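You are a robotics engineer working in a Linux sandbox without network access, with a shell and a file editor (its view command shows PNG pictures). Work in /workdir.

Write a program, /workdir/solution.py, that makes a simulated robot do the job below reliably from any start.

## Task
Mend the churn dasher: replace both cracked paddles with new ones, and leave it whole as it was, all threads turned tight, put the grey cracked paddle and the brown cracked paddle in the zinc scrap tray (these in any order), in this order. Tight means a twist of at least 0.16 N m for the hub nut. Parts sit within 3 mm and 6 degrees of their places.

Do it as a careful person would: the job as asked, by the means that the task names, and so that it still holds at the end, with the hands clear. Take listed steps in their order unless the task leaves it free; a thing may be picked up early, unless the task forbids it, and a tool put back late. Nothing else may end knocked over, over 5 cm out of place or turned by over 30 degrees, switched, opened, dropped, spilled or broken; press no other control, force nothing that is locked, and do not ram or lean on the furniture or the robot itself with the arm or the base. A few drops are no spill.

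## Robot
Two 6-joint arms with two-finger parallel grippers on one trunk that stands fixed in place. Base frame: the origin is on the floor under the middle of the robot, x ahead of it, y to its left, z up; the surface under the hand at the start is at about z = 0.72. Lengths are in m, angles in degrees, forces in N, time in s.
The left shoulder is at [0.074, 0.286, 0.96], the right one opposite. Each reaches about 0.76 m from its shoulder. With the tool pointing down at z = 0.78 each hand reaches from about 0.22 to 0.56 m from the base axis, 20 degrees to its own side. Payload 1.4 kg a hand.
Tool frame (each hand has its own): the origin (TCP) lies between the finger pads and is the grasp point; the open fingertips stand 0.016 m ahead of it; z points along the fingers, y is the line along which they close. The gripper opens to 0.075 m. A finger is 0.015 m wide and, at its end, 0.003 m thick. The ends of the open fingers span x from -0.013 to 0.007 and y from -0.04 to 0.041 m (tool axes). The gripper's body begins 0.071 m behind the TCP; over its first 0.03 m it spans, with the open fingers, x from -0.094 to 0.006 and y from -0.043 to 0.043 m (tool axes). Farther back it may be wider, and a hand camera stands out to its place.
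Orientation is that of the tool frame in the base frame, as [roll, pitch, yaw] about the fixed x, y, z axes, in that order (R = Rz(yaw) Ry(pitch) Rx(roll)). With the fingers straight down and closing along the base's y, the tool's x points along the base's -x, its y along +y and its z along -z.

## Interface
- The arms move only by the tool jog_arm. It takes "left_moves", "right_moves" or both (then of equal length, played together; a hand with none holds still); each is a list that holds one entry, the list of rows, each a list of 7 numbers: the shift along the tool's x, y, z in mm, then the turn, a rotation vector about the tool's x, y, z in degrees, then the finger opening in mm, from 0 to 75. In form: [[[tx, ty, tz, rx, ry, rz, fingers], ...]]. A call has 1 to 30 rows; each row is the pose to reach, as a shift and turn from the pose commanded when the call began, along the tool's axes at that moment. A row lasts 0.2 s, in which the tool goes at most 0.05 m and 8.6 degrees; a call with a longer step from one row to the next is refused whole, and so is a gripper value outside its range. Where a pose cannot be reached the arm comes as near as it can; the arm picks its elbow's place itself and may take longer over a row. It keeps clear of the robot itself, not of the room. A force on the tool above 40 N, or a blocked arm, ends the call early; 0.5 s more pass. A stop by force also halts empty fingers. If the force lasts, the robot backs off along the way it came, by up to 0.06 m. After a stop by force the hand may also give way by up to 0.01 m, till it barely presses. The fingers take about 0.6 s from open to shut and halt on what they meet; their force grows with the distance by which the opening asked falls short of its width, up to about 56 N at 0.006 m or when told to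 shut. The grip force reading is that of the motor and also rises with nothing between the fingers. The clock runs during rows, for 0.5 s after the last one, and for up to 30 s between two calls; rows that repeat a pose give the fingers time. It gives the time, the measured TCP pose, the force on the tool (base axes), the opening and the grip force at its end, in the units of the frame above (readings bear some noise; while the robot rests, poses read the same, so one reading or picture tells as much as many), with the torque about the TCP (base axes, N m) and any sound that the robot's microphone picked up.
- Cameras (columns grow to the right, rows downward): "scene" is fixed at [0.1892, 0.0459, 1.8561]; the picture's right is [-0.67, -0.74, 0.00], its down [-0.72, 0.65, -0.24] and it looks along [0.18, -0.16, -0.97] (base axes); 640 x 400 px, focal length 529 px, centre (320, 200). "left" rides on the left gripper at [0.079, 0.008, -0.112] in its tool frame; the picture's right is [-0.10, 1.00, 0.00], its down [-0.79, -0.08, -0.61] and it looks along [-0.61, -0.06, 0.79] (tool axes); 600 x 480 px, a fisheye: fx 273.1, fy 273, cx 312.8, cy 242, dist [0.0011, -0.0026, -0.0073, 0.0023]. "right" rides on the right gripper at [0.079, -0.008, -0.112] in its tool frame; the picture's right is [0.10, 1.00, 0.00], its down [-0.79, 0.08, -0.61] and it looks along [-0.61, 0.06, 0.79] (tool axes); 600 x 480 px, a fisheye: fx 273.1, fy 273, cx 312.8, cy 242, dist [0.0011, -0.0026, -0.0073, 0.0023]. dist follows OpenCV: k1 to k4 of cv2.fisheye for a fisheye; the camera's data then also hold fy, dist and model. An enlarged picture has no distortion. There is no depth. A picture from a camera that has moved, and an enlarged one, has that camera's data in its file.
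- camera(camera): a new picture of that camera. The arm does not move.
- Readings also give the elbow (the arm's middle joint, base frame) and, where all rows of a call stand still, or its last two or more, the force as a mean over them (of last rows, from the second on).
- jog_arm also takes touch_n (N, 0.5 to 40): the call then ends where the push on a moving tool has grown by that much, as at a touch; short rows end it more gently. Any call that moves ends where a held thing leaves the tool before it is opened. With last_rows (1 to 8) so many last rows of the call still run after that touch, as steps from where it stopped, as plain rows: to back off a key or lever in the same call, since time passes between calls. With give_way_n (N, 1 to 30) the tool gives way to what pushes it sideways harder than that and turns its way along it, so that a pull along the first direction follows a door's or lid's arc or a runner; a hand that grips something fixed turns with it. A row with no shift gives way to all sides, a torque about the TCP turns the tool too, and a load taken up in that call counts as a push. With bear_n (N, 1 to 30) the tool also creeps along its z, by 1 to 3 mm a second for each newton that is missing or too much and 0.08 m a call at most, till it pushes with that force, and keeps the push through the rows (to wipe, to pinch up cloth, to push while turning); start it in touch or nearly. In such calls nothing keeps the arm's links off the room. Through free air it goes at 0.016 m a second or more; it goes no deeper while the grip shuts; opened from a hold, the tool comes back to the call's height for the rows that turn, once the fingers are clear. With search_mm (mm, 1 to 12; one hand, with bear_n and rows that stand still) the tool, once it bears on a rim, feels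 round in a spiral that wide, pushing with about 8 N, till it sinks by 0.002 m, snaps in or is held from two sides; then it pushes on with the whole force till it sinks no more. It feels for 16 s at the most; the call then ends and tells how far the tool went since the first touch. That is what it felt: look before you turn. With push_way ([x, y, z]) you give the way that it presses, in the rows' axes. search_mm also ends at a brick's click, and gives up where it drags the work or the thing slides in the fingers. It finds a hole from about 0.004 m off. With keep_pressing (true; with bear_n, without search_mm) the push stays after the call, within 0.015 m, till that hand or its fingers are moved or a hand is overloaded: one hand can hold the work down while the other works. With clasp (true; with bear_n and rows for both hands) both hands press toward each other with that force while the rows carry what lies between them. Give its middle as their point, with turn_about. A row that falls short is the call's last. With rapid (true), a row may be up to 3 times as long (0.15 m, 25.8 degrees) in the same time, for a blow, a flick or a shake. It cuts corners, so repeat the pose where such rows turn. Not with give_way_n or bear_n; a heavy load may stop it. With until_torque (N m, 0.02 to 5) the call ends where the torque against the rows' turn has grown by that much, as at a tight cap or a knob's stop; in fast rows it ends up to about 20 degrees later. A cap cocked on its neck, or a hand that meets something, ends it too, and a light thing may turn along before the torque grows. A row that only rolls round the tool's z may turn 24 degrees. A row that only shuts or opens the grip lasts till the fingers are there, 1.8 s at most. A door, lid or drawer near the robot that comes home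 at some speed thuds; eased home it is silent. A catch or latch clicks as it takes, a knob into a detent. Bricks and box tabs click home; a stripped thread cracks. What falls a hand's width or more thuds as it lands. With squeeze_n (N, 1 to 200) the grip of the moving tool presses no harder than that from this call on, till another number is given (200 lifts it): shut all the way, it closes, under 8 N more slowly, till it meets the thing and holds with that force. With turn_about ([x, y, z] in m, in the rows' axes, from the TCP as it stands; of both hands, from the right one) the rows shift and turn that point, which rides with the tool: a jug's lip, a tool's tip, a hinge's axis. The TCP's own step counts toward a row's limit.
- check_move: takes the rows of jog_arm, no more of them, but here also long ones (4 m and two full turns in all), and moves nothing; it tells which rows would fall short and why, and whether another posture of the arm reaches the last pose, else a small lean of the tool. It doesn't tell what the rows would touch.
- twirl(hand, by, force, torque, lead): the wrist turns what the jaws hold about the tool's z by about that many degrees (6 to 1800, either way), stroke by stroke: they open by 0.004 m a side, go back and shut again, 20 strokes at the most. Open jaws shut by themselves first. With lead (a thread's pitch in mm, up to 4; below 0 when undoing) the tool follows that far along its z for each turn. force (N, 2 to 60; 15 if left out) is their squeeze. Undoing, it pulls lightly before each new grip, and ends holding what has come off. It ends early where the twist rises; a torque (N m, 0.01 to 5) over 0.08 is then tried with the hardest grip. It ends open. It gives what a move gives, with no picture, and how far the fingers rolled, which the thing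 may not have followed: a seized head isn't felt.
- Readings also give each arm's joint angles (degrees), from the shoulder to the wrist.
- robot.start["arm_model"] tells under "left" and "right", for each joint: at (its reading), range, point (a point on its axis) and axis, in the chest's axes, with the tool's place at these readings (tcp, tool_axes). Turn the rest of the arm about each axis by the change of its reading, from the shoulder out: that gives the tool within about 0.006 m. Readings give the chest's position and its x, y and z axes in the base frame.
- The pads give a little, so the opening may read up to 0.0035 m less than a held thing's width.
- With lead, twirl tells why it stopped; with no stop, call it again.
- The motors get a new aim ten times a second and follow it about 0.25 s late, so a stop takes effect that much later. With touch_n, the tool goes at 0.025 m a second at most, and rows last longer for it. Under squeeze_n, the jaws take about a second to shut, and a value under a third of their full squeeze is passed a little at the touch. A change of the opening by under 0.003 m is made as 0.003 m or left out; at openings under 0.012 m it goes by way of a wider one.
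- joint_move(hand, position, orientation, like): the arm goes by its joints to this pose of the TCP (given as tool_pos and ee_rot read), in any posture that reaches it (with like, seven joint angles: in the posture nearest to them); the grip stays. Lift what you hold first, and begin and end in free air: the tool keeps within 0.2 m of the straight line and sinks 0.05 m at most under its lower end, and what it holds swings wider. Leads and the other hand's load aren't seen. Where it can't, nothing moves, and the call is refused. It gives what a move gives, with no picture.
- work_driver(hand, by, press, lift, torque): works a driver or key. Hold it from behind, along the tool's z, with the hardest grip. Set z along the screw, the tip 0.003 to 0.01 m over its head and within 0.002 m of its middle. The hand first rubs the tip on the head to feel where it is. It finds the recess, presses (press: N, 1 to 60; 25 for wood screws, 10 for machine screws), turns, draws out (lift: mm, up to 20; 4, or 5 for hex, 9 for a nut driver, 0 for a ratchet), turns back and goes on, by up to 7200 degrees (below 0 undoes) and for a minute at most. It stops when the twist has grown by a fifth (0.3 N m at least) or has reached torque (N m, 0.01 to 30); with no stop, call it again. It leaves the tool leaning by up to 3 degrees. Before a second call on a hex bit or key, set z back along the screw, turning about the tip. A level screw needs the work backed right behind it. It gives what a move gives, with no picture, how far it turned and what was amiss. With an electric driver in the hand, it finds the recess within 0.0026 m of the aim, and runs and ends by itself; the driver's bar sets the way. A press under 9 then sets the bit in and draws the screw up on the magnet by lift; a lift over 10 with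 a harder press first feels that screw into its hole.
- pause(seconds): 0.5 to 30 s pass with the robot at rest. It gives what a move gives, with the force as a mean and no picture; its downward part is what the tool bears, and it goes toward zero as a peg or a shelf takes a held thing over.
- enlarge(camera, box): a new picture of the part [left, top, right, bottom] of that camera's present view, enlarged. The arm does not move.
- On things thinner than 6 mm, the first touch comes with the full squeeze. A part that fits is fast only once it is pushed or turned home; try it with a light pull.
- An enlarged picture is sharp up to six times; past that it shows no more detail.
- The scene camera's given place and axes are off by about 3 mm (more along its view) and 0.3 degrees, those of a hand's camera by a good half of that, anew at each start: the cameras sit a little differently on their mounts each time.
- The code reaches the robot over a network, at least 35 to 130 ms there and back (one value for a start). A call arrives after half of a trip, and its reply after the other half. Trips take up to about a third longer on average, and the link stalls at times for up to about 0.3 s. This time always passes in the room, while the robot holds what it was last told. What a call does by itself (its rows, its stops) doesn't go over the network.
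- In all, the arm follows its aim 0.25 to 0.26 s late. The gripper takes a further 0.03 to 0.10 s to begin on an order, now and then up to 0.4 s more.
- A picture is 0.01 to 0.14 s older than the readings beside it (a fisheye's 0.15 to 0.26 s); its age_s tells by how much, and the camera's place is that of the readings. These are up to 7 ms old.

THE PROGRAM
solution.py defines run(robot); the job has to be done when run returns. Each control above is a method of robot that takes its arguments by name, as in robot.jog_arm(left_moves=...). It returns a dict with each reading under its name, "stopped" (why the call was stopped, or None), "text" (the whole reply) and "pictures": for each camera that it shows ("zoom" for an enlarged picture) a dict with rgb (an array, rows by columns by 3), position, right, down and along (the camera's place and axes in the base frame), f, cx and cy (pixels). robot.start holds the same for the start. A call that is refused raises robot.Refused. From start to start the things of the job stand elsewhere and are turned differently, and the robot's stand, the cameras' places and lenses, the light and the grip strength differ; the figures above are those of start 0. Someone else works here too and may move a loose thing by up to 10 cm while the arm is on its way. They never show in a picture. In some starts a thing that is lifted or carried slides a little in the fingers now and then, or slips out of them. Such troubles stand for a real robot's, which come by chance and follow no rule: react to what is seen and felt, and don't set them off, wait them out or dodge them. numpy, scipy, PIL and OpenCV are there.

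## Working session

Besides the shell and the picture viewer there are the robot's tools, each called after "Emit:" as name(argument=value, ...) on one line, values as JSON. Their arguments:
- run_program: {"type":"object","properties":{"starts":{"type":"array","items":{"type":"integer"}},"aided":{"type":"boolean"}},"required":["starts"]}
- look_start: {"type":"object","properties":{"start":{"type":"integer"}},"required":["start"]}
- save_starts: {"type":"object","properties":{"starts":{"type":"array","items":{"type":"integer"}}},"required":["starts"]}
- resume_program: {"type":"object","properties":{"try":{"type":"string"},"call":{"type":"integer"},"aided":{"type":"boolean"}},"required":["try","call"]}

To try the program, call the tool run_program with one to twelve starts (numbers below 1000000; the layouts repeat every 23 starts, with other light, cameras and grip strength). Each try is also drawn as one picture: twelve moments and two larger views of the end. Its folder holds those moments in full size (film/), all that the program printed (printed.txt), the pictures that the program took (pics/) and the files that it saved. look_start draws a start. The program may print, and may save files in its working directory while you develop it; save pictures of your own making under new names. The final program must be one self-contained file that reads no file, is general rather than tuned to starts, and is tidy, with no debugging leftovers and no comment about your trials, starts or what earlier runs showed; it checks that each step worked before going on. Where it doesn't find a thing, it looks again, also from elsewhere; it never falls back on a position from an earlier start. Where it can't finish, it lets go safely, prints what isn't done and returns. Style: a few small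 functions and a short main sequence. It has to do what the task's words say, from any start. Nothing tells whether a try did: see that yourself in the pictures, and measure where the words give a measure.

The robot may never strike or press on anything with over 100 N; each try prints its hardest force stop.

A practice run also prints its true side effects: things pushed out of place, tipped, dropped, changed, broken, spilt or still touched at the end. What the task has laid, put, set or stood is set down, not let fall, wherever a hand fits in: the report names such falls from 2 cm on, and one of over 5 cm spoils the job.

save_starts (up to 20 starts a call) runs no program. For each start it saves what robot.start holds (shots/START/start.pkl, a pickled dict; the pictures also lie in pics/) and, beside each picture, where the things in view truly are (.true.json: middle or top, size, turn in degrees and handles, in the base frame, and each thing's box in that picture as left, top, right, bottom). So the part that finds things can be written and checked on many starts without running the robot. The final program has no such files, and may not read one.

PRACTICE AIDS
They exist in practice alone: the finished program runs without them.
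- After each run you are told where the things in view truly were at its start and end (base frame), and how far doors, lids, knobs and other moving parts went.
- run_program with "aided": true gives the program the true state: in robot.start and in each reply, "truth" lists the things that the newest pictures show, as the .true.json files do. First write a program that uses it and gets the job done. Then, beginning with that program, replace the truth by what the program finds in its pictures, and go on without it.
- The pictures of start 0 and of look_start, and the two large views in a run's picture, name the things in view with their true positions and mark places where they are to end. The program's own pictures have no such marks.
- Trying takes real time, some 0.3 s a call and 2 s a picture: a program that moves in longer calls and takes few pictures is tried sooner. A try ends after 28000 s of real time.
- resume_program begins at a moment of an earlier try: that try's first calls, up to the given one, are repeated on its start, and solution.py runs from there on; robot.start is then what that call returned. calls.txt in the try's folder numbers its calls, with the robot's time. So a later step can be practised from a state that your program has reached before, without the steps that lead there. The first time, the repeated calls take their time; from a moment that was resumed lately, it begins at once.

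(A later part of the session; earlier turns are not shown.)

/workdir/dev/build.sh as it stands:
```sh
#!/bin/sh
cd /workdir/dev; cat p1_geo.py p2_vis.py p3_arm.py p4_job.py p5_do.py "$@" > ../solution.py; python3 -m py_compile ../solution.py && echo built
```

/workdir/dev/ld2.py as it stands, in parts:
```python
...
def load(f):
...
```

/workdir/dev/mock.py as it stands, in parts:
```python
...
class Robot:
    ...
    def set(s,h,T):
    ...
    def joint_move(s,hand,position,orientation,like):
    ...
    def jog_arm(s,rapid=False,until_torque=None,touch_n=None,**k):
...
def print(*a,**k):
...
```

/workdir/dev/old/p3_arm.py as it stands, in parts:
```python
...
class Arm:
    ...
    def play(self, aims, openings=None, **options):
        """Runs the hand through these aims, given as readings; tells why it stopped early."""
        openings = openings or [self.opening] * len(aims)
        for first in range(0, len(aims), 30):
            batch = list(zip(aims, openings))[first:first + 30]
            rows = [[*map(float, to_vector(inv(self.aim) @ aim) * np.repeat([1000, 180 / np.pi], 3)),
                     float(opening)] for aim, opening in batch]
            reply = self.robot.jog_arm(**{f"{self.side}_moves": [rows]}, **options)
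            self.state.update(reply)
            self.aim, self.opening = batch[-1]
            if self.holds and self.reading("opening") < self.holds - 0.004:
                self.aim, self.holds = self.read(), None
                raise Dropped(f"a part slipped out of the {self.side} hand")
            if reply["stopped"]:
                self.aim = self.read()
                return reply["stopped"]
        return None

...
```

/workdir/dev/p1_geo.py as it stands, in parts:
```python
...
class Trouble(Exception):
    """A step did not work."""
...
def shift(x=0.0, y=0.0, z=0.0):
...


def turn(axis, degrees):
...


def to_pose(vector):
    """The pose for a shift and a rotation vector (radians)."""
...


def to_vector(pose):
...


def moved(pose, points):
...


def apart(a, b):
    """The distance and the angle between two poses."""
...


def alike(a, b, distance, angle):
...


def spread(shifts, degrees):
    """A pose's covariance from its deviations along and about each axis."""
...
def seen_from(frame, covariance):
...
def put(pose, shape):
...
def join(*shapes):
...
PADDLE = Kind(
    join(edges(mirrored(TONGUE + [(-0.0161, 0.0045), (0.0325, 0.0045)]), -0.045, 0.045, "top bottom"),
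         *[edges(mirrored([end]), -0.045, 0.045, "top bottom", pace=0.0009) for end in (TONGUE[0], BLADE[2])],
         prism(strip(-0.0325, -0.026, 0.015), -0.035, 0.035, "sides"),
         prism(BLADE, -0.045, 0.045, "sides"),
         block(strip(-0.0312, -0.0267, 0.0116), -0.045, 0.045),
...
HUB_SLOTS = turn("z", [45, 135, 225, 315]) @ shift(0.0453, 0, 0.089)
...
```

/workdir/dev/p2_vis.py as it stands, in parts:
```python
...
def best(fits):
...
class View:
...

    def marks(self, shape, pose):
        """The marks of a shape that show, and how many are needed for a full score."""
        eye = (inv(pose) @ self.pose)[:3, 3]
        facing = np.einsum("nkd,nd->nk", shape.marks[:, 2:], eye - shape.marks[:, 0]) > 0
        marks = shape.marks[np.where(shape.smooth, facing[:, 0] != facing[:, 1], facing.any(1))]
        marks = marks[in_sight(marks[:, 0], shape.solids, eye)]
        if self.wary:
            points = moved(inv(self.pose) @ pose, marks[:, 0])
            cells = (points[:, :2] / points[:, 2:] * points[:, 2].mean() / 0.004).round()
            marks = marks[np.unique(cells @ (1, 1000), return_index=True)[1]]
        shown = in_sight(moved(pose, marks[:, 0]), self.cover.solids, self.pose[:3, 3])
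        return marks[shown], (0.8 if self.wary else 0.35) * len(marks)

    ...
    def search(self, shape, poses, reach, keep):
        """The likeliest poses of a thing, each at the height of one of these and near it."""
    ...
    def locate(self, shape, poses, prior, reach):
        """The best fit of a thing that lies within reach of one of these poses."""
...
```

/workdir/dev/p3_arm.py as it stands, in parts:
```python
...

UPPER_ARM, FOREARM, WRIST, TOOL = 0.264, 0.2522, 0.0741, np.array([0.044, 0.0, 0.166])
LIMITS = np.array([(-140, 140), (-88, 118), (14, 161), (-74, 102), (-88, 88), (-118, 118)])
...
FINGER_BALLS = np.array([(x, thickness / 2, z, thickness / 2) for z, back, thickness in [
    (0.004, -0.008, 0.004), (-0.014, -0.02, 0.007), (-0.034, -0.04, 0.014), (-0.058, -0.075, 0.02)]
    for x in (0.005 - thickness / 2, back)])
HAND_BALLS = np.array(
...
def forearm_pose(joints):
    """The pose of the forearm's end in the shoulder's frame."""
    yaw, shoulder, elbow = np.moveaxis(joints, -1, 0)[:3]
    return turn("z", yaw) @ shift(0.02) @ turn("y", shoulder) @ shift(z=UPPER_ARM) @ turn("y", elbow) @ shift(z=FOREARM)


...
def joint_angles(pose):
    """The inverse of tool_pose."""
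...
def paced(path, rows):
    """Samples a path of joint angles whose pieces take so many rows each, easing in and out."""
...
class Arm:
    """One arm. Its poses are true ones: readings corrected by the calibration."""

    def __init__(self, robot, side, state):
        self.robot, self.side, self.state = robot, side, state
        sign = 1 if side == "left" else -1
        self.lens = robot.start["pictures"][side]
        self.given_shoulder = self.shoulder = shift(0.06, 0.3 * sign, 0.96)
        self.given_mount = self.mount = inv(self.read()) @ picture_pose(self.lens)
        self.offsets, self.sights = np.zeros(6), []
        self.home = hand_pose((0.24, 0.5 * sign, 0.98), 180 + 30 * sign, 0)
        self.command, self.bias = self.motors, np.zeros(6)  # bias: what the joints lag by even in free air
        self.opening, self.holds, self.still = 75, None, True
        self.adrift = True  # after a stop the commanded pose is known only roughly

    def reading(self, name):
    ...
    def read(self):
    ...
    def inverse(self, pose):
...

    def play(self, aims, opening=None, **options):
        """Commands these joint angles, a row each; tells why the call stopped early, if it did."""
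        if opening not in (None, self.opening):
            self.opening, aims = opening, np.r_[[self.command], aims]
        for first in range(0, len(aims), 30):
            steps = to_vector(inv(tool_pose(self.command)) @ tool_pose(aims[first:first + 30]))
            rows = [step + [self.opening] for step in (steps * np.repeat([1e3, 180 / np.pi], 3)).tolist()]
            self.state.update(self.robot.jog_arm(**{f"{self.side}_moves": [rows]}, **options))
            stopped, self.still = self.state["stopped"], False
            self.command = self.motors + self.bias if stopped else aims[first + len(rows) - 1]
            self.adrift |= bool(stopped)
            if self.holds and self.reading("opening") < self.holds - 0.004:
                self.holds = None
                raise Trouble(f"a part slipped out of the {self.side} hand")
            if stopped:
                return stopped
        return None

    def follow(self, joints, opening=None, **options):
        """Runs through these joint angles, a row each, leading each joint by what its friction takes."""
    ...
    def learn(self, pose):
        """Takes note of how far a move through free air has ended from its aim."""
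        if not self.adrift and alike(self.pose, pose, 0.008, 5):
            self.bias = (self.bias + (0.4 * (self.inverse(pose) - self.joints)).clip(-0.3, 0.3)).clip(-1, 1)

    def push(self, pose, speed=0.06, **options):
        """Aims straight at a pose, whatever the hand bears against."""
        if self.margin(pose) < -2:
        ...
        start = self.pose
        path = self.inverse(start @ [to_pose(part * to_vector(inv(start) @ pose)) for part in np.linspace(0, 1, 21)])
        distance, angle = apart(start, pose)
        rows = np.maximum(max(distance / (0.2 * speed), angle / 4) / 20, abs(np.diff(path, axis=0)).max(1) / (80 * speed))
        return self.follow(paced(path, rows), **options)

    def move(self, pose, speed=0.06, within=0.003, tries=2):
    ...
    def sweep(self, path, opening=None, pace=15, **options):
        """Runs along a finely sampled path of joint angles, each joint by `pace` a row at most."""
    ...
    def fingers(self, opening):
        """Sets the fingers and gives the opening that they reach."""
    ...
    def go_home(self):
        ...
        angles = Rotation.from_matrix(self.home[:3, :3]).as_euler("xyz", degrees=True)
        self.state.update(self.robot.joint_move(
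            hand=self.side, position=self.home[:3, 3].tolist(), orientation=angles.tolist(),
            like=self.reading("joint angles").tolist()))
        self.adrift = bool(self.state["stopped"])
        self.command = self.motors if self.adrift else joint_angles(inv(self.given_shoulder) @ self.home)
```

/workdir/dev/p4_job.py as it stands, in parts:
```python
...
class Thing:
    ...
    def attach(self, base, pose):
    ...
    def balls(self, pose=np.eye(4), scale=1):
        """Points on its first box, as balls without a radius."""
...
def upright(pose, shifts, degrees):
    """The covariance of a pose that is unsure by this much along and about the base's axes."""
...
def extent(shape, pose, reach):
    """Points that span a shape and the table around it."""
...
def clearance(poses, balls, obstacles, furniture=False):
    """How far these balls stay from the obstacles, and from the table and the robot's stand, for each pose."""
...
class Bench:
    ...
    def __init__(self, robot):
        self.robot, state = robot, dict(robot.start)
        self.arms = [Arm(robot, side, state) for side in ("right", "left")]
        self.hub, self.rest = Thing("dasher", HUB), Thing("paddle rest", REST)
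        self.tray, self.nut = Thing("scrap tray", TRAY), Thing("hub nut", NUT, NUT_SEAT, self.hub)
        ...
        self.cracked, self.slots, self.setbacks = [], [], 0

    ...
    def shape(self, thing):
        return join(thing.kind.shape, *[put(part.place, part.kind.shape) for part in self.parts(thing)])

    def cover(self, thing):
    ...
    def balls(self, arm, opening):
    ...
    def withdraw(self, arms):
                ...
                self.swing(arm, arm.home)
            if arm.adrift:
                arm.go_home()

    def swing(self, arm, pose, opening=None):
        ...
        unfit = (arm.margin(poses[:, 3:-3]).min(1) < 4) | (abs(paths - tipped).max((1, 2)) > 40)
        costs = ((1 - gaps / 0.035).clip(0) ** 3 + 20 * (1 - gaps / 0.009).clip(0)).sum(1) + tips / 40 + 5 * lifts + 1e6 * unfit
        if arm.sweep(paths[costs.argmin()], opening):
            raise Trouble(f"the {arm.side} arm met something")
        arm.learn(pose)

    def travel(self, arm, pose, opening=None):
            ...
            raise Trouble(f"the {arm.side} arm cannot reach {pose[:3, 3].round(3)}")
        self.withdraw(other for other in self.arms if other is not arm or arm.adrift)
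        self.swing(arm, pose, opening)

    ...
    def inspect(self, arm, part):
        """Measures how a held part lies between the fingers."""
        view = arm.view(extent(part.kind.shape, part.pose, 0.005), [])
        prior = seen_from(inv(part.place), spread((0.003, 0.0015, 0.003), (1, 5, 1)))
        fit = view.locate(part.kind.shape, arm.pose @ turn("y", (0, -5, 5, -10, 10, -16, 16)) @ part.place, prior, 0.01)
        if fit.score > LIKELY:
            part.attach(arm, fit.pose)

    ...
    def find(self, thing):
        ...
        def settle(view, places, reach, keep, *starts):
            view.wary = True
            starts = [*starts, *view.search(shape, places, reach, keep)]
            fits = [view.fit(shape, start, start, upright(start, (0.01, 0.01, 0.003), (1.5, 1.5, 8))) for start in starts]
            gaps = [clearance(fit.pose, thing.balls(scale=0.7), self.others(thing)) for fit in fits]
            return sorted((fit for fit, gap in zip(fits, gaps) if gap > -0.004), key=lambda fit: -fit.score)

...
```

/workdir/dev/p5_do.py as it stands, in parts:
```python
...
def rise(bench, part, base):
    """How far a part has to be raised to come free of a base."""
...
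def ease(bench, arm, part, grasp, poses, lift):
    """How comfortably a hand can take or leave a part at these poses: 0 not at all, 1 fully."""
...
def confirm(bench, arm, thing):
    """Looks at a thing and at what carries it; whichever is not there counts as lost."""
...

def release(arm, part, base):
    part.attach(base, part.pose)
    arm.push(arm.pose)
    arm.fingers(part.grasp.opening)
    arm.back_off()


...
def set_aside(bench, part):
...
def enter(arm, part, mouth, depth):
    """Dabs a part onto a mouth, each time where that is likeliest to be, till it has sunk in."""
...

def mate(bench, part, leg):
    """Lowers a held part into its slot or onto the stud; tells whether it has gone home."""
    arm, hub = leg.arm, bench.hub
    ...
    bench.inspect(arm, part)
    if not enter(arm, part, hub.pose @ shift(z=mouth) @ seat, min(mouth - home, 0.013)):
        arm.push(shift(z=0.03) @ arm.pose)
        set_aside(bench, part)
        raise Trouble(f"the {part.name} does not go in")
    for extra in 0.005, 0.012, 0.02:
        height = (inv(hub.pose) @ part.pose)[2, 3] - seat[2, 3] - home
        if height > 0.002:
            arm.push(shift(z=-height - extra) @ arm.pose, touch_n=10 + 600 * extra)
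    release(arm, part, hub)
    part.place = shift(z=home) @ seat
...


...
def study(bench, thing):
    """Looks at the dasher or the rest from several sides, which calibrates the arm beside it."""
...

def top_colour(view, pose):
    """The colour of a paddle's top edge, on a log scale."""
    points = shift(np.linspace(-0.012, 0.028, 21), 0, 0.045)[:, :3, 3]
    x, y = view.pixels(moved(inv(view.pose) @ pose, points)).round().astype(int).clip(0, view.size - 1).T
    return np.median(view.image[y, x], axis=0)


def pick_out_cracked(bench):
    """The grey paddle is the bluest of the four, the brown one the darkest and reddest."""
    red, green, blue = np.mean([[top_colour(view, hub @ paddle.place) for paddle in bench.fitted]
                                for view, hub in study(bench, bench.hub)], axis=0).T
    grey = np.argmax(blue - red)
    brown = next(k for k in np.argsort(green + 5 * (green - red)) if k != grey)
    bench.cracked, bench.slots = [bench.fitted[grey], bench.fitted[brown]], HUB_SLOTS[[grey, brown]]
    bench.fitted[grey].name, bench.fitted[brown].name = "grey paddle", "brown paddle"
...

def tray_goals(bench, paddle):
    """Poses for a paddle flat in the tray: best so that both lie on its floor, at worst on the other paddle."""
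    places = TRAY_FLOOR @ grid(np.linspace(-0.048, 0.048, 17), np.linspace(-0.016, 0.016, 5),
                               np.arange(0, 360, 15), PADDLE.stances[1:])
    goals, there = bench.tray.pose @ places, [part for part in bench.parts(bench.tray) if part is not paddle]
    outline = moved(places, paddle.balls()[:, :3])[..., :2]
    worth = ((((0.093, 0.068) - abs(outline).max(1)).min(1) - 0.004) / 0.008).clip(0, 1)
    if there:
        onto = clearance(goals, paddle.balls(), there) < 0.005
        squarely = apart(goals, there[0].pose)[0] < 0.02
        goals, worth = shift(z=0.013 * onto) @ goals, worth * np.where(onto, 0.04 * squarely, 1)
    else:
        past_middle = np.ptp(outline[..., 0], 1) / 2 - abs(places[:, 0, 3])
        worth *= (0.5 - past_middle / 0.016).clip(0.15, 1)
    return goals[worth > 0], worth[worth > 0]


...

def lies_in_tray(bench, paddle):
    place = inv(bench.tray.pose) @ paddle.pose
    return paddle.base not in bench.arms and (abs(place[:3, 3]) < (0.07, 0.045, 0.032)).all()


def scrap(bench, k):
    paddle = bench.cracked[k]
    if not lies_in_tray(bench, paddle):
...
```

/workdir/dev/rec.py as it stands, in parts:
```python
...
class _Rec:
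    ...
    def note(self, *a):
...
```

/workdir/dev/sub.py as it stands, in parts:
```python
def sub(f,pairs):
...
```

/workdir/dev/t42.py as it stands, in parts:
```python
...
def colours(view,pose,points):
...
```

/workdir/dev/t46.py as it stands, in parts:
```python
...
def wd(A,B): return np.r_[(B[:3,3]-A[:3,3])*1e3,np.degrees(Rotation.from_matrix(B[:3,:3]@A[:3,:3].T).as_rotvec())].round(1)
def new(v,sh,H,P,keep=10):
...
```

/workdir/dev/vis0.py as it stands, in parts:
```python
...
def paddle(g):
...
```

```bash
cd /workdir/dev; cat > ed6.py <<'EOF'
from sub import sub
sub('p3_arm.py',[
('''    (0.004, -0.008, 0.004), (-0.014, -0.02, 0.007), (-0.034, -0.04, 0.014), (-0.058, -0.075, 0.02)]
''','''    (0.004, -0.008, 0.004), (-0.005, -0.014, 0.0055), (-0.014, -0.02, 0.007), (-0.024, -0.03, 0.0105),
    (-0.034, -0.04, 0.014), (-0.046, -0.0575, 0.017), (-0.058, -0.075, 0.02)]
'''),
('''    def __init__(self, robot, side, state):
        self.robot, self.side, self.state = robot, side, state
''','''    def __init__(self, robot, side, state, adrift):
        self.robot, self.side, self.state = robot, side, state
        self.adrift = adrift  # the sides whose commanded pose is known only roughly, as both are after a stop
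'''),
('''        self.adrift = True  # after a stop the commanded pose is known only roughly
''',''),
('''            self.state.update(self.robot.jog_arm(**{f"{self.side}_moves": [rows]}, **options))
            stopped, self.still = self.state["stopped"], False
            self.command = self.motors + self.bias if stopped else aims[first + len(rows) - 1]
            self.adrift |= bool(stopped)
''','''            reply = self.robot.jog_arm(**{f"{self.side}_moves": [rows]}, **options)
            stopped = self.note(reply, aims[first + len(rows) - 1])
'''),
('''    def play(self, aims, opening=None, **options):
''','''    def note(self, reply, aim):
        """Takes in the reply to a move; tells why the move stopped early, if it did."""
        self.state.update(reply)
        self.command, self.still = aim, False
        if reply["stopped"]:
            self.command = self.motors + self.bias
            self.adrift.update(SIDES)
        return reply["stopped"]

    def play(self, aims, opening=None, **options):
'''),
('''        if not self.adrift and alike(self.pose, pose, 0.008, 5):''','''        if self.side not in self.adrift and alike(self.pose, pose, 0.008, 5):'''),
('''        self.state.update(self.robot.joint_move(
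            hand=self.side, position=self.home[:3, 3].tolist(), orientation=angles.tolist(),
            like=self.reading("joint angles").tolist()))
        self.adrift = bool(self.state["stopped"])
        self.command = self.motors if self.adrift else joint_angles(inv(self.given_shoulder) @ self.home)
''','''        reply = self.robot.joint_move(hand=self.side, position=self.home[:3, 3].tolist(),
                                      orientation=angles.tolist(), like=self.reading("joint angles").tolist())
        self.adrift.discard(self.side)
        self.note(reply, joint_angles(inv(self.given_shoulder) @ self.home))
'''),
('''UPPER_ARM, FOREARM, WRIST, TOOL =''','''SIDES = ("right", "left")
UPPER_ARM, FOREARM, WRIST, TOOL ='''),
('''    return turn("z", yaw) @ shift(0.02) @ turn("y", shoulder) @ shift(z=UPPER_ARM) @ turn("y", elbow) @ shift(z=FOREARM)
''','''    upper_arm = turn("z", yaw) @ shift(0.02) @ turn("y", shoulder) @ shift(z=UPPER_ARM)
    return upper_arm @ turn("y", elbow) @ shift(z=FOREARM)
'''),
('''        path = self.inverse(start @ [to_pose(part * to_vector(inv(start) @ pose)) for part in np.linspace(0, 1, 21)])
        distance, angle = apart(start, pose)
        rows = np.maximum(max(distance / (0.2 * speed), angle / 4) / 20, abs(np.diff(path, axis=0)).max(1) / (80 * speed))
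        return self.follow(paced(path, rows), **options)
''','''        way, (distance, angle) = to_vector(inv(start) @ pose), apart(start, pose)
        path = self.inverse(start @ [to_pose(part * way) for part in np.linspace(0, 1, 21)])
        rows = (abs(np.diff(path, axis=0)).max(1) / (80 * speed)).clip(max(distance / (0.2 * speed), angle / 4) / 20)
        return self.follow(paced(path, rows), **options)
'''),
])
sub('p4_job.py',[
('''        self.robot, state = robot, dict(robot.start)
        self.arms = [Arm(robot, side, state) for side in ("right", "left")]
''','''        self.robot, state, self.adrift = robot, dict(robot.start), set(SIDES)
        self.arms = [Arm(robot, side, state, self.adrift) for side in SIDES]
'''),
('''        return join(thing.kind.shape, *[put(part.place, part.kind.shape) for part in self.parts(thing)])
''','''        """A thing together with its parts; what lies loose in the tray only hides it."""
        parts = [put(part.place, part.kind.shape) for part in self.parts(thing)]
        return join(thing.kind.shape, *(map(blank, parts) if thing is self.tray else parts))
'''),
('''            if arm.adrift:
''','''            if arm.side in self.adrift:
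'''),
('''other is not arm or arm.adrift)''','''other is not arm or arm.side in self.adrift)'''),
('''        costs = ((1 - gaps / 0.035).clip(0) ** 3 + 20 * (1 - gaps / 0.009).clip(0)).sum(1) + tips / 40 + 5 * lifts + 1e6 * unfit
        if arm.sweep(paths[costs.argmin()], opening):
''','''        risks = ((1 - gaps / 0.035).clip(0) ** 3 + 20 * (1 - gaps / 0.009).clip(0)).sum(1)
        if arm.sweep(paths[np.argmin(risks + tips / 40 + 5 * lifts + 1e6 * unfit)], opening):
'''),
('''        """Measures how a held part lies between the fingers."""
        view = arm.view(extent(part.kind.shape, part.pose, 0.005), [])
        prior = seen_from(inv(part.place), spread((0.003, 0.0015, 0.003), (1, 5, 1)))
        fit = view.locate(part.kind.shape, arm.pose @ turn("y", (0, -5, 5, -10, 10, -16, 16)) @ part.place, prior, 0.01)
''','''        """Measures how a held part lies between the fingers, where it may have slid and swung."""
        shape = part.kind.shape
        view = arm.view(extent(shape, part.pose, 0.005), [])
        prior = seen_from(inv(part.place), spread((0.006, 0.0015, 0.006), (1, 10, 1)))
        swung = arm.pose @ turn("y", np.arange(-21, 22, 3)) @ part.place
        slid = (shift(z=np.arange(-0.018, 0.007, 0.003))[:, None] @ swung).reshape(-1, 4, 4)
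        starts = [part.pose, *view.search(shape, slid, 0.01, 10)]
        fit = best(view.fit(shape, start, part.pose, prior) for start in starts)
'''),
('''            starts = [*starts, *view.search(shape, places, reach, keep)]
            fits = [view.fit(shape, start, start, upright(start, (0.01, 0.01, 0.003), (1.5, 1.5, 8))) for start in starts]
''','''            fits = [view.fit(shape, start, start, upright(start, (0.01, 0.01, 0.003), (1.5, 1.5, 8)))
                    for start in [*starts, *view.search(shape, places, reach, keep)]]
'''),
])
sub('p5_do.py',[
('''    release(arm, part, base)
    confirm(bench, arm, part)
''','''    release(arm, part, base)
    part.attach(base, shift(*(part.pose - goal)[:2, 3]) @ goal)
    confirm(bench, arm, part)
'''),
('''def mate(bench, part, leg):
''','''def press_home(arm, part, home):
    """Pushes a held part down, ever harder; tells whether it has come near its home."""
    for extra in 0.005, 0.012, 0.02:
        height = (part.pose - home)[2, 3]
        if height > 0.002:
            arm.push(shift(z=-height - extra) @ arm.pose, touch_n=10 + 600 * extra)
    return (part.pose - home)[2, 3] < 0.012


def mate(bench, part, leg):
'''),
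('''    if not enter(arm, part, hub.pose @ shift(z=mouth) @ seat, min(mouth - home, 0.013)):
        arm.push(shift(z=0.03) @ arm.pose)
        set_aside(bench, part)
        raise Trouble(f"the {part.name} does not go in")
    for extra in 0.005, 0.012, 0.02:
        height = (inv(hub.pose) @ part.pose)[2, 3] - seat[2, 3] - home
        if height > 0.002:
            arm.push(shift(z=-height - extra) @ arm.pose, touch_n=10 + 600 * extra)
''','''    top, bottom = hub.pose @ shift(z=[mouth, home]) @ seat
    if not (enter(arm, part, top, min(mouth - home, 0.013)) and press_home(arm, part, bottom)):
        arm.push(shift(z=(top - part.pose)[2, 3] + 0.03) @ arm.pose)
        set_aside(bench, part)
        raise Trouble(f"the {part.name} does not go in")
'''),
('''def top_colour(view, pose):
    """The colour of a paddle's top edge, on a log scale."""
    points = shift(np.linspace(-0.012, 0.028, 21), 0, 0.045)[:, :3, 3]
    x, y = view.pixels(moved(inv(view.pose) @ pose, points)).round().astype(int).clip(0, view.size - 1).T
    return np.median(view.image[y, x], axis=0)


def pick_out_cracked(bench):
    """The grey paddle is the bluest of the four, the brown one the darkest and reddest."""
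    red, green, blue = np.mean([[top_colour(view, hub @ paddle.place) for paddle in bench.fitted]
                                for view, hub in study(bench, bench.hub)], axis=0).T
    grey = np.argmax(blue - red)
    brown = next(k for k in np.argsort(green + 5 * (green - red)) if k != grey)
''','''def top_colour(views, slot):
    """The colour of a fitted paddle's top edge, on a log scale."""
    top = shift(np.linspace(-0.012, 0.028, 21), 0, 0.045)
    return np.mean([np.median(view.colours(hub @ slot @ top), axis=0) for view, hub in views], axis=0)


def crack_depth(views, slot):
    """How much darker than the wood beside it a fitted paddle is between its holes, in the squarest view."""
    eyes = np.array([(inv(hub @ slot) @ view.pose)[:3, 3] for view, hub in views])
    squarest = np.argmax(abs(eyes[:, 1]) / norm(eyes, axis=1))
    view, hub = views[squarest]
    heights = np.add.outer((-0.0125, 0.0125, 0.0375), np.linspace(-0.003, 0.003, 5)).reshape(-1, 1)
    face = shift(np.linspace(-0.0015, 0.0205, 45), 0.0045 * np.sign(eyes[squarest, 1]), heights)
    light = view.colours(hub @ slot @ face).mean(2)
    beside = np.minimum(np.median(light[:, :10], axis=1), np.median(light[:, -10:], axis=1))
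    return np.median(beside - light[:, 10:-10].min(1))


def pick_out_cracked(bench):
    """Tells the cracked paddles by their cracks and their dull colour; the grey one is the bluer."""
    views = study(bench, bench.hub)
    red, green, blue = np.transpose([top_colour(views, slot) for slot in HUB_SLOTS])
    wear = np.array([crack_depth(views, slot) for slot in HUB_SLOTS]) + 0.5 * (red - 3 * green + 2 * blue)
    order = np.argsort(-wear)
    if wear[order[1]] - wear[order[2]] < 0.06 / (1 + bench.setbacks):
        raise Trouble("the cracked paddles look like the sound ones")
    grey, brown = sorted(order[:2], key=lambda k: red[k] - blue[k])
'''),
('''    goals, there = bench.tray.pose @ places, [part for part in bench.parts(bench.tray) if part is not paddle]
    outline = moved(places, paddle.balls()[:, :3])[..., :2]
    worth = ((((0.093, 0.068) - abs(outline).max(1)).min(1) - 0.004) / 0.008).clip(0, 1)
    if there:
        onto = clearance(goals, paddle.balls(), there) < 0.005
        squarely = apart(goals, there[0].pose)[0] < 0.02
        goals, worth = shift(z=0.013 * onto) @ goals, worth * np.where(onto, 0.04 * squarely, 1)
    else:
        past_middle = np.ptp(outline[..., 0], 1) / 2 - abs(places[:, 0, 3])
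        worth *= (0.5 - past_middle / 0.016).clip(0.15, 1)
    return goals[worth > 0], worth[worth > 0]
''','''    outlines = moved(places, paddle.balls()[:, :3])[..., :2]
    worth = ((((0.093, 0.068) - abs(outlines).max(1)).min(1) - 0.004) / 0.008).clip(0, 1)
    goals, spans, worth = bench.tray.pose @ places[worth > 0], outlines[worth > 0, :, 0], worth[worth > 0]
    there = [other for other in bench.cracked if other is not paddle and lies_in_tray(bench, other)]
    if there:
        onto = clearance(goals, paddle.balls(), there) < 0.005
        squarely = apart(goals, there[0].pose)[0] < 0.02
        goals, worth = shift(z=0.013 * onto) @ goals, worth * np.where(onto, 0.04 * squarely, 1)
    else:
        second = worth * np.max([ease(bench, arm, paddle, grasp, goals, rise(bench, paddle, bench.tray))
                                 for arm, grasp in product(bench.arms, PADDLE.grasps)], axis=0)
        gaps = spans.min(1) - spans.max(1)[:, None]
        room = ((np.maximum(gaps, gaps.T) - 0.006) / 0.014).clip(0, 1)
        worth = worth * (0.1 + 2 * (room * second).max(1)).clip(0, 1)
    return goals[worth > 0], worth[worth > 0]
'''),
('''def lies_in_tray(bench, paddle):
    place = inv(bench.tray.pose) @ paddle.pose
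    return paddle.base not in bench.arms and (abs(place[:3, 3]) < (0.07, 0.045, 0.032)).all()


''',''),
('''def tray_goals(bench, paddle):
''','''def lies_in_tray(bench, paddle):
    place = inv(bench.tray.pose) @ paddle.pose
    return paddle.base not in bench.arms and (abs(place[:3, 3]) < (0.07, 0.045, 0.032)).all()


def tray_goals(bench, paddle):
'''),
])
sub('p2_vis.py',[
('''    def marks(self, shape, pose):
''','''    def colours(self, poses):
        """The picture's colours, on a log scale, at the origins of these poses."""
        pixels = self.pixels((inv(self.pose) @ poses)[..., :3, 3].reshape(-1, 3))
        x, y = pixels.round().astype(int).clip(0, self.size - 1).T
        return self.image[y, x].reshape(*poses.shape[:-2], 3)

    def marks(self, shape, pose):
'''),
])
EOF
python3 ed6.py && ./build.sh rec.py && awk 'length>120{print FILENAME": "FNR": "length}' p*.py; export OMP_NUM_THREADS=1; (python3 mock.py 0 1 2 3 4 5 6 7 8 9 10 11 > m1.txt 2>&1 & python3 mock.py 12 13 14 15 16 17 18 19 20 21 22 > m2.txt 2>&1; wait); cat m1.txt m2.txt
```

```text
built
0  t 511 calls 237 pics 67 cpu 7.4 clear 10(set_down) link 75 margin 6 huR7 crR8 crR8 neL9 neR8 neL9 neR8 huR9 crR4 crR9 crL2 
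1  t 467 calls 215 pics 63 cpu 5.1 clear 10(set_down) link 71 margin 5 huR7 crR9 crR8 neL9 neR8 neL9 neR8 huR9 crR4 crR3 
2  t 493 calls 225 pics 63 cpu 5.6 clear 10(set_down) link 52 margin 4 huR7 crR8 crR8 neL9 neR8 neL9 neR8 huR9 crL4 crR3 
3  t 474 calls 215 pics 63 cpu 8.6 clear 10(set_down) link 75 margin 5 huR7 crR8 crR8 neL9 neR8 neL9 neR8 huR9 crR4 crR2 
4  t 472 calls 215 pics 63 cpu 8.1 clear 10(set_down) link 86 margin 9 huR7 crR8 crR8 neL9 neR8 neL9 neR8 huR9 crR4 crR3 
5  t 485 calls 223 pics 63 cpu 12.3 clear 10(set_down) link 73 margin 6 huR7 crR8 crR8 neL9 neR8 neL9 neR8 huR9 crR4 crR7^ 
6  t 487 calls 223 pics 63 cpu 5.9 clear 10(set_down) link 64 margin 5 huR7 crR8 crR8 neL8 neR8 neL9 neR8 huR9 crR4 crR3 
7  t 482 calls 223 pics 63 cpu 5.2 clear 10(set_down) link 63 margin 6 huR7 crR8 crR8 neL9 neR8 neL9 neR8 huR9 crR4 crR2 
8  t 507 calls 237 pics 67 cpu 12.3 clear 10(set_down) link 61 margin 6 huR7 crR8 crR8 neL9 neR8 neL9 neR8 huR9 crR4 crR9 crL1 
9  t 474 calls 217 pics 63 cpu 6.3 clear 10(set_down) link 70 margin 6 huR7 crR8 crR8 neL9 neR8 neL9 neR8 huR9 crR4 crR3 
10  t 474 calls 215 pics 63 cpu 5.8 clear 10(clear_away) link 92 margin 5 huR7 crR8 crR8 neL9 neR8 neL9 neR8 huR9 crR4 crR3 
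11  t 508 calls 251 pics 63 cpu 5.9 clear 10(set_down) link 60 margin 5 huR7 crR8 crR8 neL9 neR8 neL9 neR8 huR9 crR4 crR4 
12  t 474 calls 217 pics 63 cpu 7.5 clear 10(clear_away) link 71 margin 5 huR7 crR8 crR8 neL9 neR8 neL9 neR8 huR9 crR4 crR3 
13  t 515 calls 260 pics 63 cpu 15.4 clear 10(set_down) link 87 margin 6 huR7 crR8 crL7 neL9 neR8 neL9 neR7 huR9 crL4 crL7^ 
14  t 527 calls 245 pics 67 cpu 7.6 clear 10(set_down) link 92 margin 6 huR7 crR7 crR8 neL8 neR8 neL9 neR8 huR9 crR9 crL2 crL4 
15  t 514 calls 260 pics 63 cpu 6.9 clear 10(set_down) link 92 margin 6 huR7 crR8 crL7 neL9 neR8 neL9 neR7 huR9 crL4 crL2 
16  t 467 calls 215 pics 63 cpu 6.3 clear 10(set_down) link 50 margin 5 huR7 crR8 crR8 neL9 neR8 neL9 neR8 huR9 crR4 crR3 
17  t 510 calls 251 pics 63 cpu 6.5 clear 10(set_down) link 92 margin 7 huR7 crR9 crR8 neL9 neR8 neL9 neR8 huR9 crR3 crR2 
18  t 485 calls 223 pics 63 cpu 5.7 clear 10(set_down) link 64 margin 5 huR7 crR8 crR8 neL9 neR8 neL9 neR8 huR9 crR4 crR3 
19  t 499 calls 228 pics 67 cpu 8.1 clear 10(set_down) link 56 margin 9 huR7 crR8 crR8 neL9 neR8 neL9 neR8 huR9 crR4 crR9 crR3 
20  t 518 calls 260 pics 63 cpu 5.8 clear 10(set_down) link 92 margin 6 huR7 crR8 crL7 neL9 neR8 neL9 neR7 huR9 crL4 crL3 
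21  t 482 calls 217 pics 63 cpu 6.6 clear 10(set_down) link 47 margin 9 huR7 crR8 crL7 neL9 neR8 neL9 neR8 huR9 crL4 crR2 
22  t 522 calls 261 pics 63 cpu 6.1 clear 10(set_down) link 92 margin 6 huR7 crR7 crL7 neL9 neR8 neL9 neR7 huR9 crL4 crL3 
```

```bash
cd /workdir/dev; export OMP_NUM_THREADS=1; python3 mock.py -v 5 13 8 | grep -v -e CLOSE -e LINK | grep -e 'in tray \[' -e '^[0-9]'
```

```text
    cracked right w 0.065 lean -28 [554 -42 730|90 3 -104] True ease 0.45 [32. 61. 57. 41. 18. 43.] in tray [36 -8 10|90 3 -90] [521 -26 720|0 0 -14]
    cracked right w 0.065 lean -28 [537 -38 743|90 3 -119] True ease 0.70 [35. 61. 52. 51. 24. 61.] in tray [18 -8 23|90 3 -105] [521 -26 720|0 0 -14]
5  t 485 calls 223 pics 63 cpu 11.4 clear 10(set_down) link 73 margin 6 huR7 crR8 crR8 neL9 neR8 neL9 neR8 huR9 crR4 crR7^ 
    cracked left w 0.065 lean -28 [612 95 730|-90 3 119] True ease 0.45 [-25.  72.  32.  56. -21. -51.] in tray [24 -0 10|-90 3 -60] [636 95 720|0 0 179]
    cracked left w 0.065 lean -28 [600 88 743|-90 3 89] True ease 0.70 [-23.  61.  53.  39.  -8. -21.] in tray [36 8 23|-90 3 -90] [636 95 720|0 0 179]
13  t 515 calls 260 pics 63 cpu 13.8 clear 10(set_down) link 87 margin 6 huR7 crR8 crL7 neL9 neR8 neL9 neR7 huR9 crL4 crL7^ 
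    cracked right w 0.065 lean -28 [623 -64 730|90 3 -91] True ease 0.45 [25. 72. 34. 47.  9. 24.] in tray [-36 8 10|90 3 90] [587 -55 720|0 0 179]
    cracked left w 0.065 lean -40 [539 -46 730|-90 3 -1] True ease 0.15 [-26.  78.  25.  60.  37.  58.] in tray [48 -8 10|-90 3 180] [587 -55 720|0 0 179]
8  t 507 calls 237 pics 67 cpu 12.1 clear 10(set_down) link 61 margin 6 huR7 crR8 crR8 neL9 neR8 neL9 neR8 huR9 crR4 crR9 crL1 
```

```bash
cd /workdir/dev; export OMP_NUM_THREADS=1; cat ld2.py; ls /workdir/runs/014_start4/ov | grep -i inspect | grep pkl; cat > t47.py <<'EOF'
src=open('t46.py').read().split("if __name__")[0];exec(src)
out=[]
for f in sorted(glob.glob('/workdir/runs/014_*/ov/*inspect_hub_nut.pkl')):
    d,v=load(f);H=hand(d,f);P=d['start']
    ft=new(v,d['sh'],H,P)
    print(f.split('/')[-3][4:],os.path.basename(f)[:3],'old %.2f'%d['score'],wd(P,d['fit']),'new %.2f s%.0f'%(ft.score,ft.surprise),wd(P,ft.pose),'diff',wd(d['fit'],ft.pose))
EOF
python3 t47.py
```

```text
import sys,glob,pickle,time,types,os
exec(''.join(open('/workdir/dev/%s.py'%f).read() for f in('p1_geo','p2_vis','p3_arm','p4_job','p5_do')))
np.set_printoptions(precision=2,suppress=True,linewidth=200)
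def load(f):
    d=pickle.load(open(f,'rb'));v=View(dict(rgb=cv2.imread(d['pic'])[:,:,::-1],f=d['f'],cx=d['c'][0]+.5,cy=d['c'][1]+.5),d['pose'],d['cover'] and Shape(*d['cover']));d['sh']=Shape(*d['shape'])
    return d,v
def terr(d,P):
    k=d['kind'];kind=NUT if 'nut' in k else HUB if 'dasher' in k else TRAY if 'tray' in k else REST if 'rest' in k else PADDLE
    c=(P@shift(z=.012 if kind is NUT else .075 if kind is HUB else .015 if kind is TRAY else .0165 if kind is REST else 0))[:3,3]
    key={id(NUT):'hub nut',id(HUB):'dasher hub',id(TRAY):'tray',id(REST):'rest',id(PADDLE):'paddle'}[id(kind)]
    t=[t for t in d['truth'] if key in t['name'] and 'centre' in t and (key=='rest' or 'rest' not in t['name'])]
    if not t: return 999
    return min(norm(t['centre']-c) for t in t)*1e3
def draw(view,items,z=1.0):
    im=cv2.resize((255*(view.rgb[:,:,::-1]/255.)**.6).astype(np.uint8),None,fx=z,fy=z,interpolation=cv2.INTER_CUBIC)
    for (s,T),col in zip(items,[(0,255,0),(255,0,255),(0,255,255),(255,255,0)]*5):
        for a in view.project(view.marks(s,T)[0],T)[1]: cv2.circle(im,tuple(np.round(((a+.5)*z-.5)*8).astype(int)),9,col,-1,cv2.LINE_AA,3)
    return im
def tile(ims,out,cols=3,S=640):
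    o=[]
    for im in ims:
        k=S/max(im.shape);im=cv2.resize(im,None,fx=k,fy=k,interpolation=cv2.INTER_AREA);t=np.zeros((S,S,3),np.uint8);t[:im.shape[0],:im.shape[1]]=im[:S,:S];o.append(t)
    while len(o)%cols: o.append(o[0]*0)
    cv2.imwrite(out,np.vstack([np.hstack(o[i:i+cols]) for i in range(0,len(o),cols)]))
069_inspect_hub_nut.pkl
072_inspect_hub_nut.pkl
091_inspect_grey_paddle.pkl
094_inspect_grey_paddle.pkl
113_inspect_brown_paddle.pkl
116_inspect_brown_paddle.pkl
137_inspect_new_paddle.pkl
140_inspect_new_paddle.pkl
160_inspect_new_paddle.pkl
164_inspect_new_paddle.pkl
189_inspect_new_paddle.pkl
192_inspect_new_paddle.pkl
212_inspect_new_paddle.pkl
216_inspect_new_paddle.pkl
239_inspect_hub_nut.pkl
243_inspect_hub_nut.pkl
319_inspect_brown_paddle.pkl
322_inspect_brown_paddle.pkl
343_inspect_grey_paddle.pkl
346_inspect_grey_paddle.pkl
start10 069 old 0.49 [ 1.   0.2 -1.9  0.2 -0.2  0.1] new 0.49 s1 [ 1.   0.2 -1.9  0.2 -0.2  0. ] diff [-0.  0. -0.  0. -0. -0.]
start10 072 old 0.48 [-0.   0.  -0.  -0.1 -0.1  0.1] new 0.48 s0 [-0.  -0.   0.  -0.3  0.1  0.1] diff [-0.  -0.1  0.  -0.2  0.2  0. ]
start10 243 old 0.46 [-0.4  0.7 -0.3  0.3  0.   0. ] new 0.47 s0 [-0.4  0.7 -0.3  0.3  0.   0. ] diff [ 0.  0. -0. -0.  0.  0.]
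start10 247 old 0.47 [ 0.1 -0.3 -0.  -0.3 -0.   0. ] new 0.47 s0 [ 0.1 -0.3 -0.  -0.3 -0.   0. ] diff [ 0. -0.  0. -0. -0.  0.]
start11 086 old 0.40 [ 0.9  1.2 -2.7  0.1  0.5  0. ] new 0.40 s1 [ 0.9  1.2 -2.8  0.1  0.5  0. ] diff [ 0.  0. -0. -0.  0. -0.]
start11 089 old 0.43 [ 0.1  0.3 -0.2  0.4  0.   0. ] new 0.43 s0 [ 0.1  0.3 -0.2  0.4  0.   0. ] diff [ 0.  0. -0.  0. -0. -0.]
start11 264 old 0.43 [ 0.3  0.5 -0.8  0.4 -0.4  0. ] new 0.43 s0 [ 0.3  0.5 -0.8  0.4 -0.4  0. ] diff [ 0.  0. -0.  0.  0. -0.]
start11 268 old 0.43 [ 0.   0.1 -0.2  0.   0.2  0. ] new 0.43 s0 [ 0.   0.1 -0.2  0.1  0.2  0. ] diff [ 0.  0. -0.  0. -0.  0.]
start12 070 old 0.48 [-0.4  0.1 -0.4 -0.3 -0.1 -0. ] new 0.49 s0 [-0.5  0.1 -0.4  0.   0.  -0. ] diff [-0.   0.1 -0.   0.3  0.1 -0. ]
start12 073 old 0.51 [ 0.  -1.2 -0.2  0.6 -0.2  0. ] new 0.51 s0 [ 0.  -1.2 -0.2  0.7 -0.2  0. ] diff [-0.   0.   0.   0.1  0.  -0. ]
start12 252 old 0.49 [-0.5 -0.3 -0.   0.6  0.5  0.1] new 0.49 s0 [-0.5 -0.3  0.   0.7  0.5  0.1] diff [-0.   0.   0.   0.1  0.  -0. ]
start12 256 old 0.46 [ 0.1 -0.1 -0.2 -0.5 -0.1  0.1] new 0.46 s0 [ 0.1 -0.1 -0.2 -0.6 -0.1  0.1] diff [-0. -0. -0. -0.  0.  0.]
start14 094 old 0.45 [-0.1 -0.2 -2.4 -0.2  0.1  0. ] new 0.46 s0 [-0.  -0.2 -2.4 -0.3  0.1  0. ] diff [ 0.   0.  -0.1 -0.  -0.  -0. ]
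start14 097 old 0.51 [ 0.1  0.  -0.1  0.  -0.   0. ] new 0.51 s0 [ 0.1  0.1 -0.2  0.  -0.   0. ] diff [ 0.   0.1 -0.1  0.  -0.  -0. ]
start14 266 old 0.51 [ 0.   0.4 -0.   0.5 -0.3  0. ] new 0.51 s0 [ 0.   0.4 -0.   0.5 -0.3  0. ] diff [ 0.  0. -0.  0. -0.  0.]
start14 270 old 0.47 [ 0.1  0.  -0.1 -0.1  0.1  0. ] new 0.47 s0 [ 0.1  0.1 -0.1  0.1  0.1  0. ] diff [ 0.   0.1  0.   0.2 -0.  -0. ]
start15 086 old 0.43 [-0.7 -0.5 -3.3 -1.5 -0.1  0. ] new 0.44 s1 [-0.7 -0.4 -3.4 -1.6 -0.1  0. ] diff [-0.  0. -0. -0.  0. -0.]
start15 089 old 0.47 [ 0.  -0.5  0.1 -1.6 -0.1  0.1] new 0.47 s0 [ 0.  -0.6  0.1 -1.6 -0.1  0.1] diff [-0. -0. -0. -0. -0.  0.]
start15 255 old 0.49 [-0.5  1.8  0.5  0.  -0.   0. ] new 0.49 s0 [-0.5  1.8  0.5 -0.  -0.   0. ] diff [-0.  0. -0. -0.  0. -0.]
start15 259 old 0.49 [ 0.1  0.1 -0.3  0.3 -0.   0. ] new 0.49 s0 [ 0.1  0.1 -0.3  0.3 -0.   0. ] diff [ 0.  0. -0.  0.  0.  0.]
start16 068 old 0.50 [-0.3 -0.6 -0.5 -0.  -0.   0. ] new 0.50 s0 [-0.3 -0.6 -0.5 -0.1 -0.   0. ] diff [ 0.  0. -0. -0. -0. -0.]
start16 071 old 0.52 [-0.   0.  -0.1 -0.2 -0.2  0. ] new 0.52 s0 [-0.   0.  -0.1 -0.1 -0.2  0. ] diff [-0.  0.  0.  0.  0. -0.]
start16 241 old 0.50 [ 0.1  0.2  0.   0.1 -0.1 -0. ] new 0.50 s0 [ 0.1  0.2  0.   0.1 -0.1 -0. ] diff [-0.  0.  0.  0. -0.  0.]
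start16 245 old 0.53 [ 0.   0.   0.   0.1  0.1 -0. ] new 0.53 s0 [ 0.   0.   0.   0.1  0.1 -0. ] diff [-0.  0.  0.  0.  0.  0.]
start22 093 old 0.45 [ 0.5 -0.7 -3.1  0.9 -0.1  0. ] new 0.44 s0 [ 0.5 -0.7 -3.1  1.  -0.3  0. ] diff [ 0.   0.  -0.   0.1 -0.1 -0. ]
start22 096 old 0.48 [ 0.   0.4 -0.4  0.9  0.3  0.1] new 0.48 s0 [ 0.   0.4 -0.4  0.9  0.3  0.1] diff [ 0. -0.  0. -0. -0.  0.]
start22 270 old 0.47 [ 0.3  0.2  0.3 -0.5 -0.1  0. ] new 0.47 s0 [ 0.3  0.2  0.4 -0.6 -0.1  0. ] diff [ 0. -0.  0. -0.  0.  0.]
start22 274 old 0.44 [ 0.1 -0.1  0.2  1.1 -0.6  0. ] new 0.46 s0 [ 0.  -0.3  0.2 -0.1 -0.1  0. ] diff [-0.1 -0.2  0.  -1.2  0.5 -0. ]
start3 066 old 0.46 [ 0.7  1.  -4.7  1.6  0.7  0. ] new 0.45 s2 [ 0.7  1.2 -5.7  0.4  0.4 -0. ] diff [-0.   0.2 -1.  -1.2 -0.3 -0. ]
start3 069 old 0.48 [ 0.2  0.2 -1.  -0.9  0.3  0. ] new 0.48 s0 [ 0.2  0.3 -1.1 -0.9  0.3  0. ] diff [ 0.  0. -0. -0. -0. -0.]
start3 241 old 0.47 [ 0.1  0.6  0.   0.6 -0.3  0. ] new 0.47 s0 [ 0.1  0.6  0.   0.6 -0.3  0. ] diff [ 0.  0. -0. -0. -0. -0.]
start3 245 old 0.45 [-0.  -0.1 -0.2  0.   0.   0. ] new 0.45 s0 [-0.1 -0.2 -0.2 -0.2  0.1  0. ] diff [-0.  -0.   0.  -0.2  0.1 -0. ]
start4 069 old 0.43 [ 0.4 -1.4 -2.   0.3 -0.4  0. ] new 0.44 s0 [ 0.3 -1.5 -1.6  0.9 -0.3  0. ] diff [-0.  -0.1  0.4  0.7  0.  -0. ]
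start4 072 old 0.46 [ 0.   0.1 -0.2 -0.3 -0.3  0. ] new 0.46 s0 [ 0.   0.  -0.2 -0.4 -0.2  0. ] diff [-0.  -0.  -0.  -0.1  0.  -0. ]
start4 239 old 0.49 [-0.  -0.1  0.2  0.2  0.2 -0.1] new 0.49 s0 [-0.  -0.1  0.2  0.2  0.2 -0.1] diff [-0.  0. -0.  0.  0. -0.]
start4 243 old 0.48 [ 0.1 -0.  -0.   0.  -0.  -0.1] new 0.48 s0 [ 0.1 -0.  -0.   0.  -0.  -0.1] diff [ 0. -0. -0.  0. -0. -0.]
start7 099 old 0.40 [0.8 1.7 0.9 0.4 0.1 0. ] new 0.40 s0 [0.8 1.6 1.  0.4 0.2 0. ] diff [-0.  -0.1  0.1 -0.   0.1 -0. ]
start7 102 old 0.45 [ 0.1  0.1 -0.2 -0.2  0.1  0. ] new 0.46 s0 [-0.  -0.1 -0.2 -1.3  0.5  0. ] diff [-0.1 -0.3  0.  -1.1  0.4  0. ]
start7 267 old 0.46 [ 0.2  1.  -0.3  0.6 -0.1  0.1] new 0.46 s0 [ 0.2  1.  -0.3  0.5 -0.   0.1] diff [-0.  -0.  -0.  -0.1  0.  -0. ]
start7 271 old 0.41 [-0.2 -0.3  0.3 -0.1  0.3  0.1] new 0.41 s0 [-0.3 -0.4  0.3 -0.4  0.5  0.1] diff [-0.1 -0.1  0.  -0.3  0.3 -0. ]
start8 072 old 0.48 [ 0.2 -0.9 -1.2 -0.5 -0.1  0. ] new 0.49 s0 [ 0.2 -0.9 -1.2 -0.5 -0.1  0. ] diff [ 0. -0.  0. -0. -0.  0.]
start8 075 old 0.52 [-0.   0.1 -0.1  0.  -0.   0. ] new 0.52 s0 [-0.   0.1 -0.1  0.  -0.   0. ] diff [ 0.  0. -0.  0. -0.  0.]
start8 248 old 0.53 [-0.1  0.1 -0.2 -0.2 -0.1  0. ] new 0.53 s0 [-0.1  0.1 -0.2 -0.2 -0.1  0. ] diff [-0. -0. -0. -0.  0. -0.]
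start8 252 old 0.50 [-0.1  0.2  0.1  0.   0.1  0. ] new 0.50 s0 [-0.1  0.2  0.1  0.   0.1  0. ] diff [-0.  0.  0.  0.  0.  0.]
start9 080 old 0.46 [0.3 2.4 0.7 0.5 0.3 0. ] new 0.46 s0 [0.3 2.4 0.7 0.5 0.3 0. ] diff [-0.  0. -0. -0.  0. -0.]
start9 083 old 0.49 [-0.   0.1 -0.   0.2  0.1  0. ] new 0.49 s0 [-0.   0.1 -0.   0.2  0.2  0. ] diff [-0. -0. -0.  0.  0. -0.]
start9 253 old 0.48 [ 0.5  1.2 -0.3  0.6 -0.2  0. ] new 0.48 s0 [ 0.5  1.3 -0.3  0.6 -0.2  0.1] diff [ 0.  0. -0. -0.  0.  0.]
start9 257 old 0.46 [ 0.  -0.  -0.1  0.1 -0.  -0. ] new 0.46 s0 [ 0.  -0.  -0.1  0.1 -0.  -0. ] diff [ 0.  0. -0. -0. -0. -0.]
```

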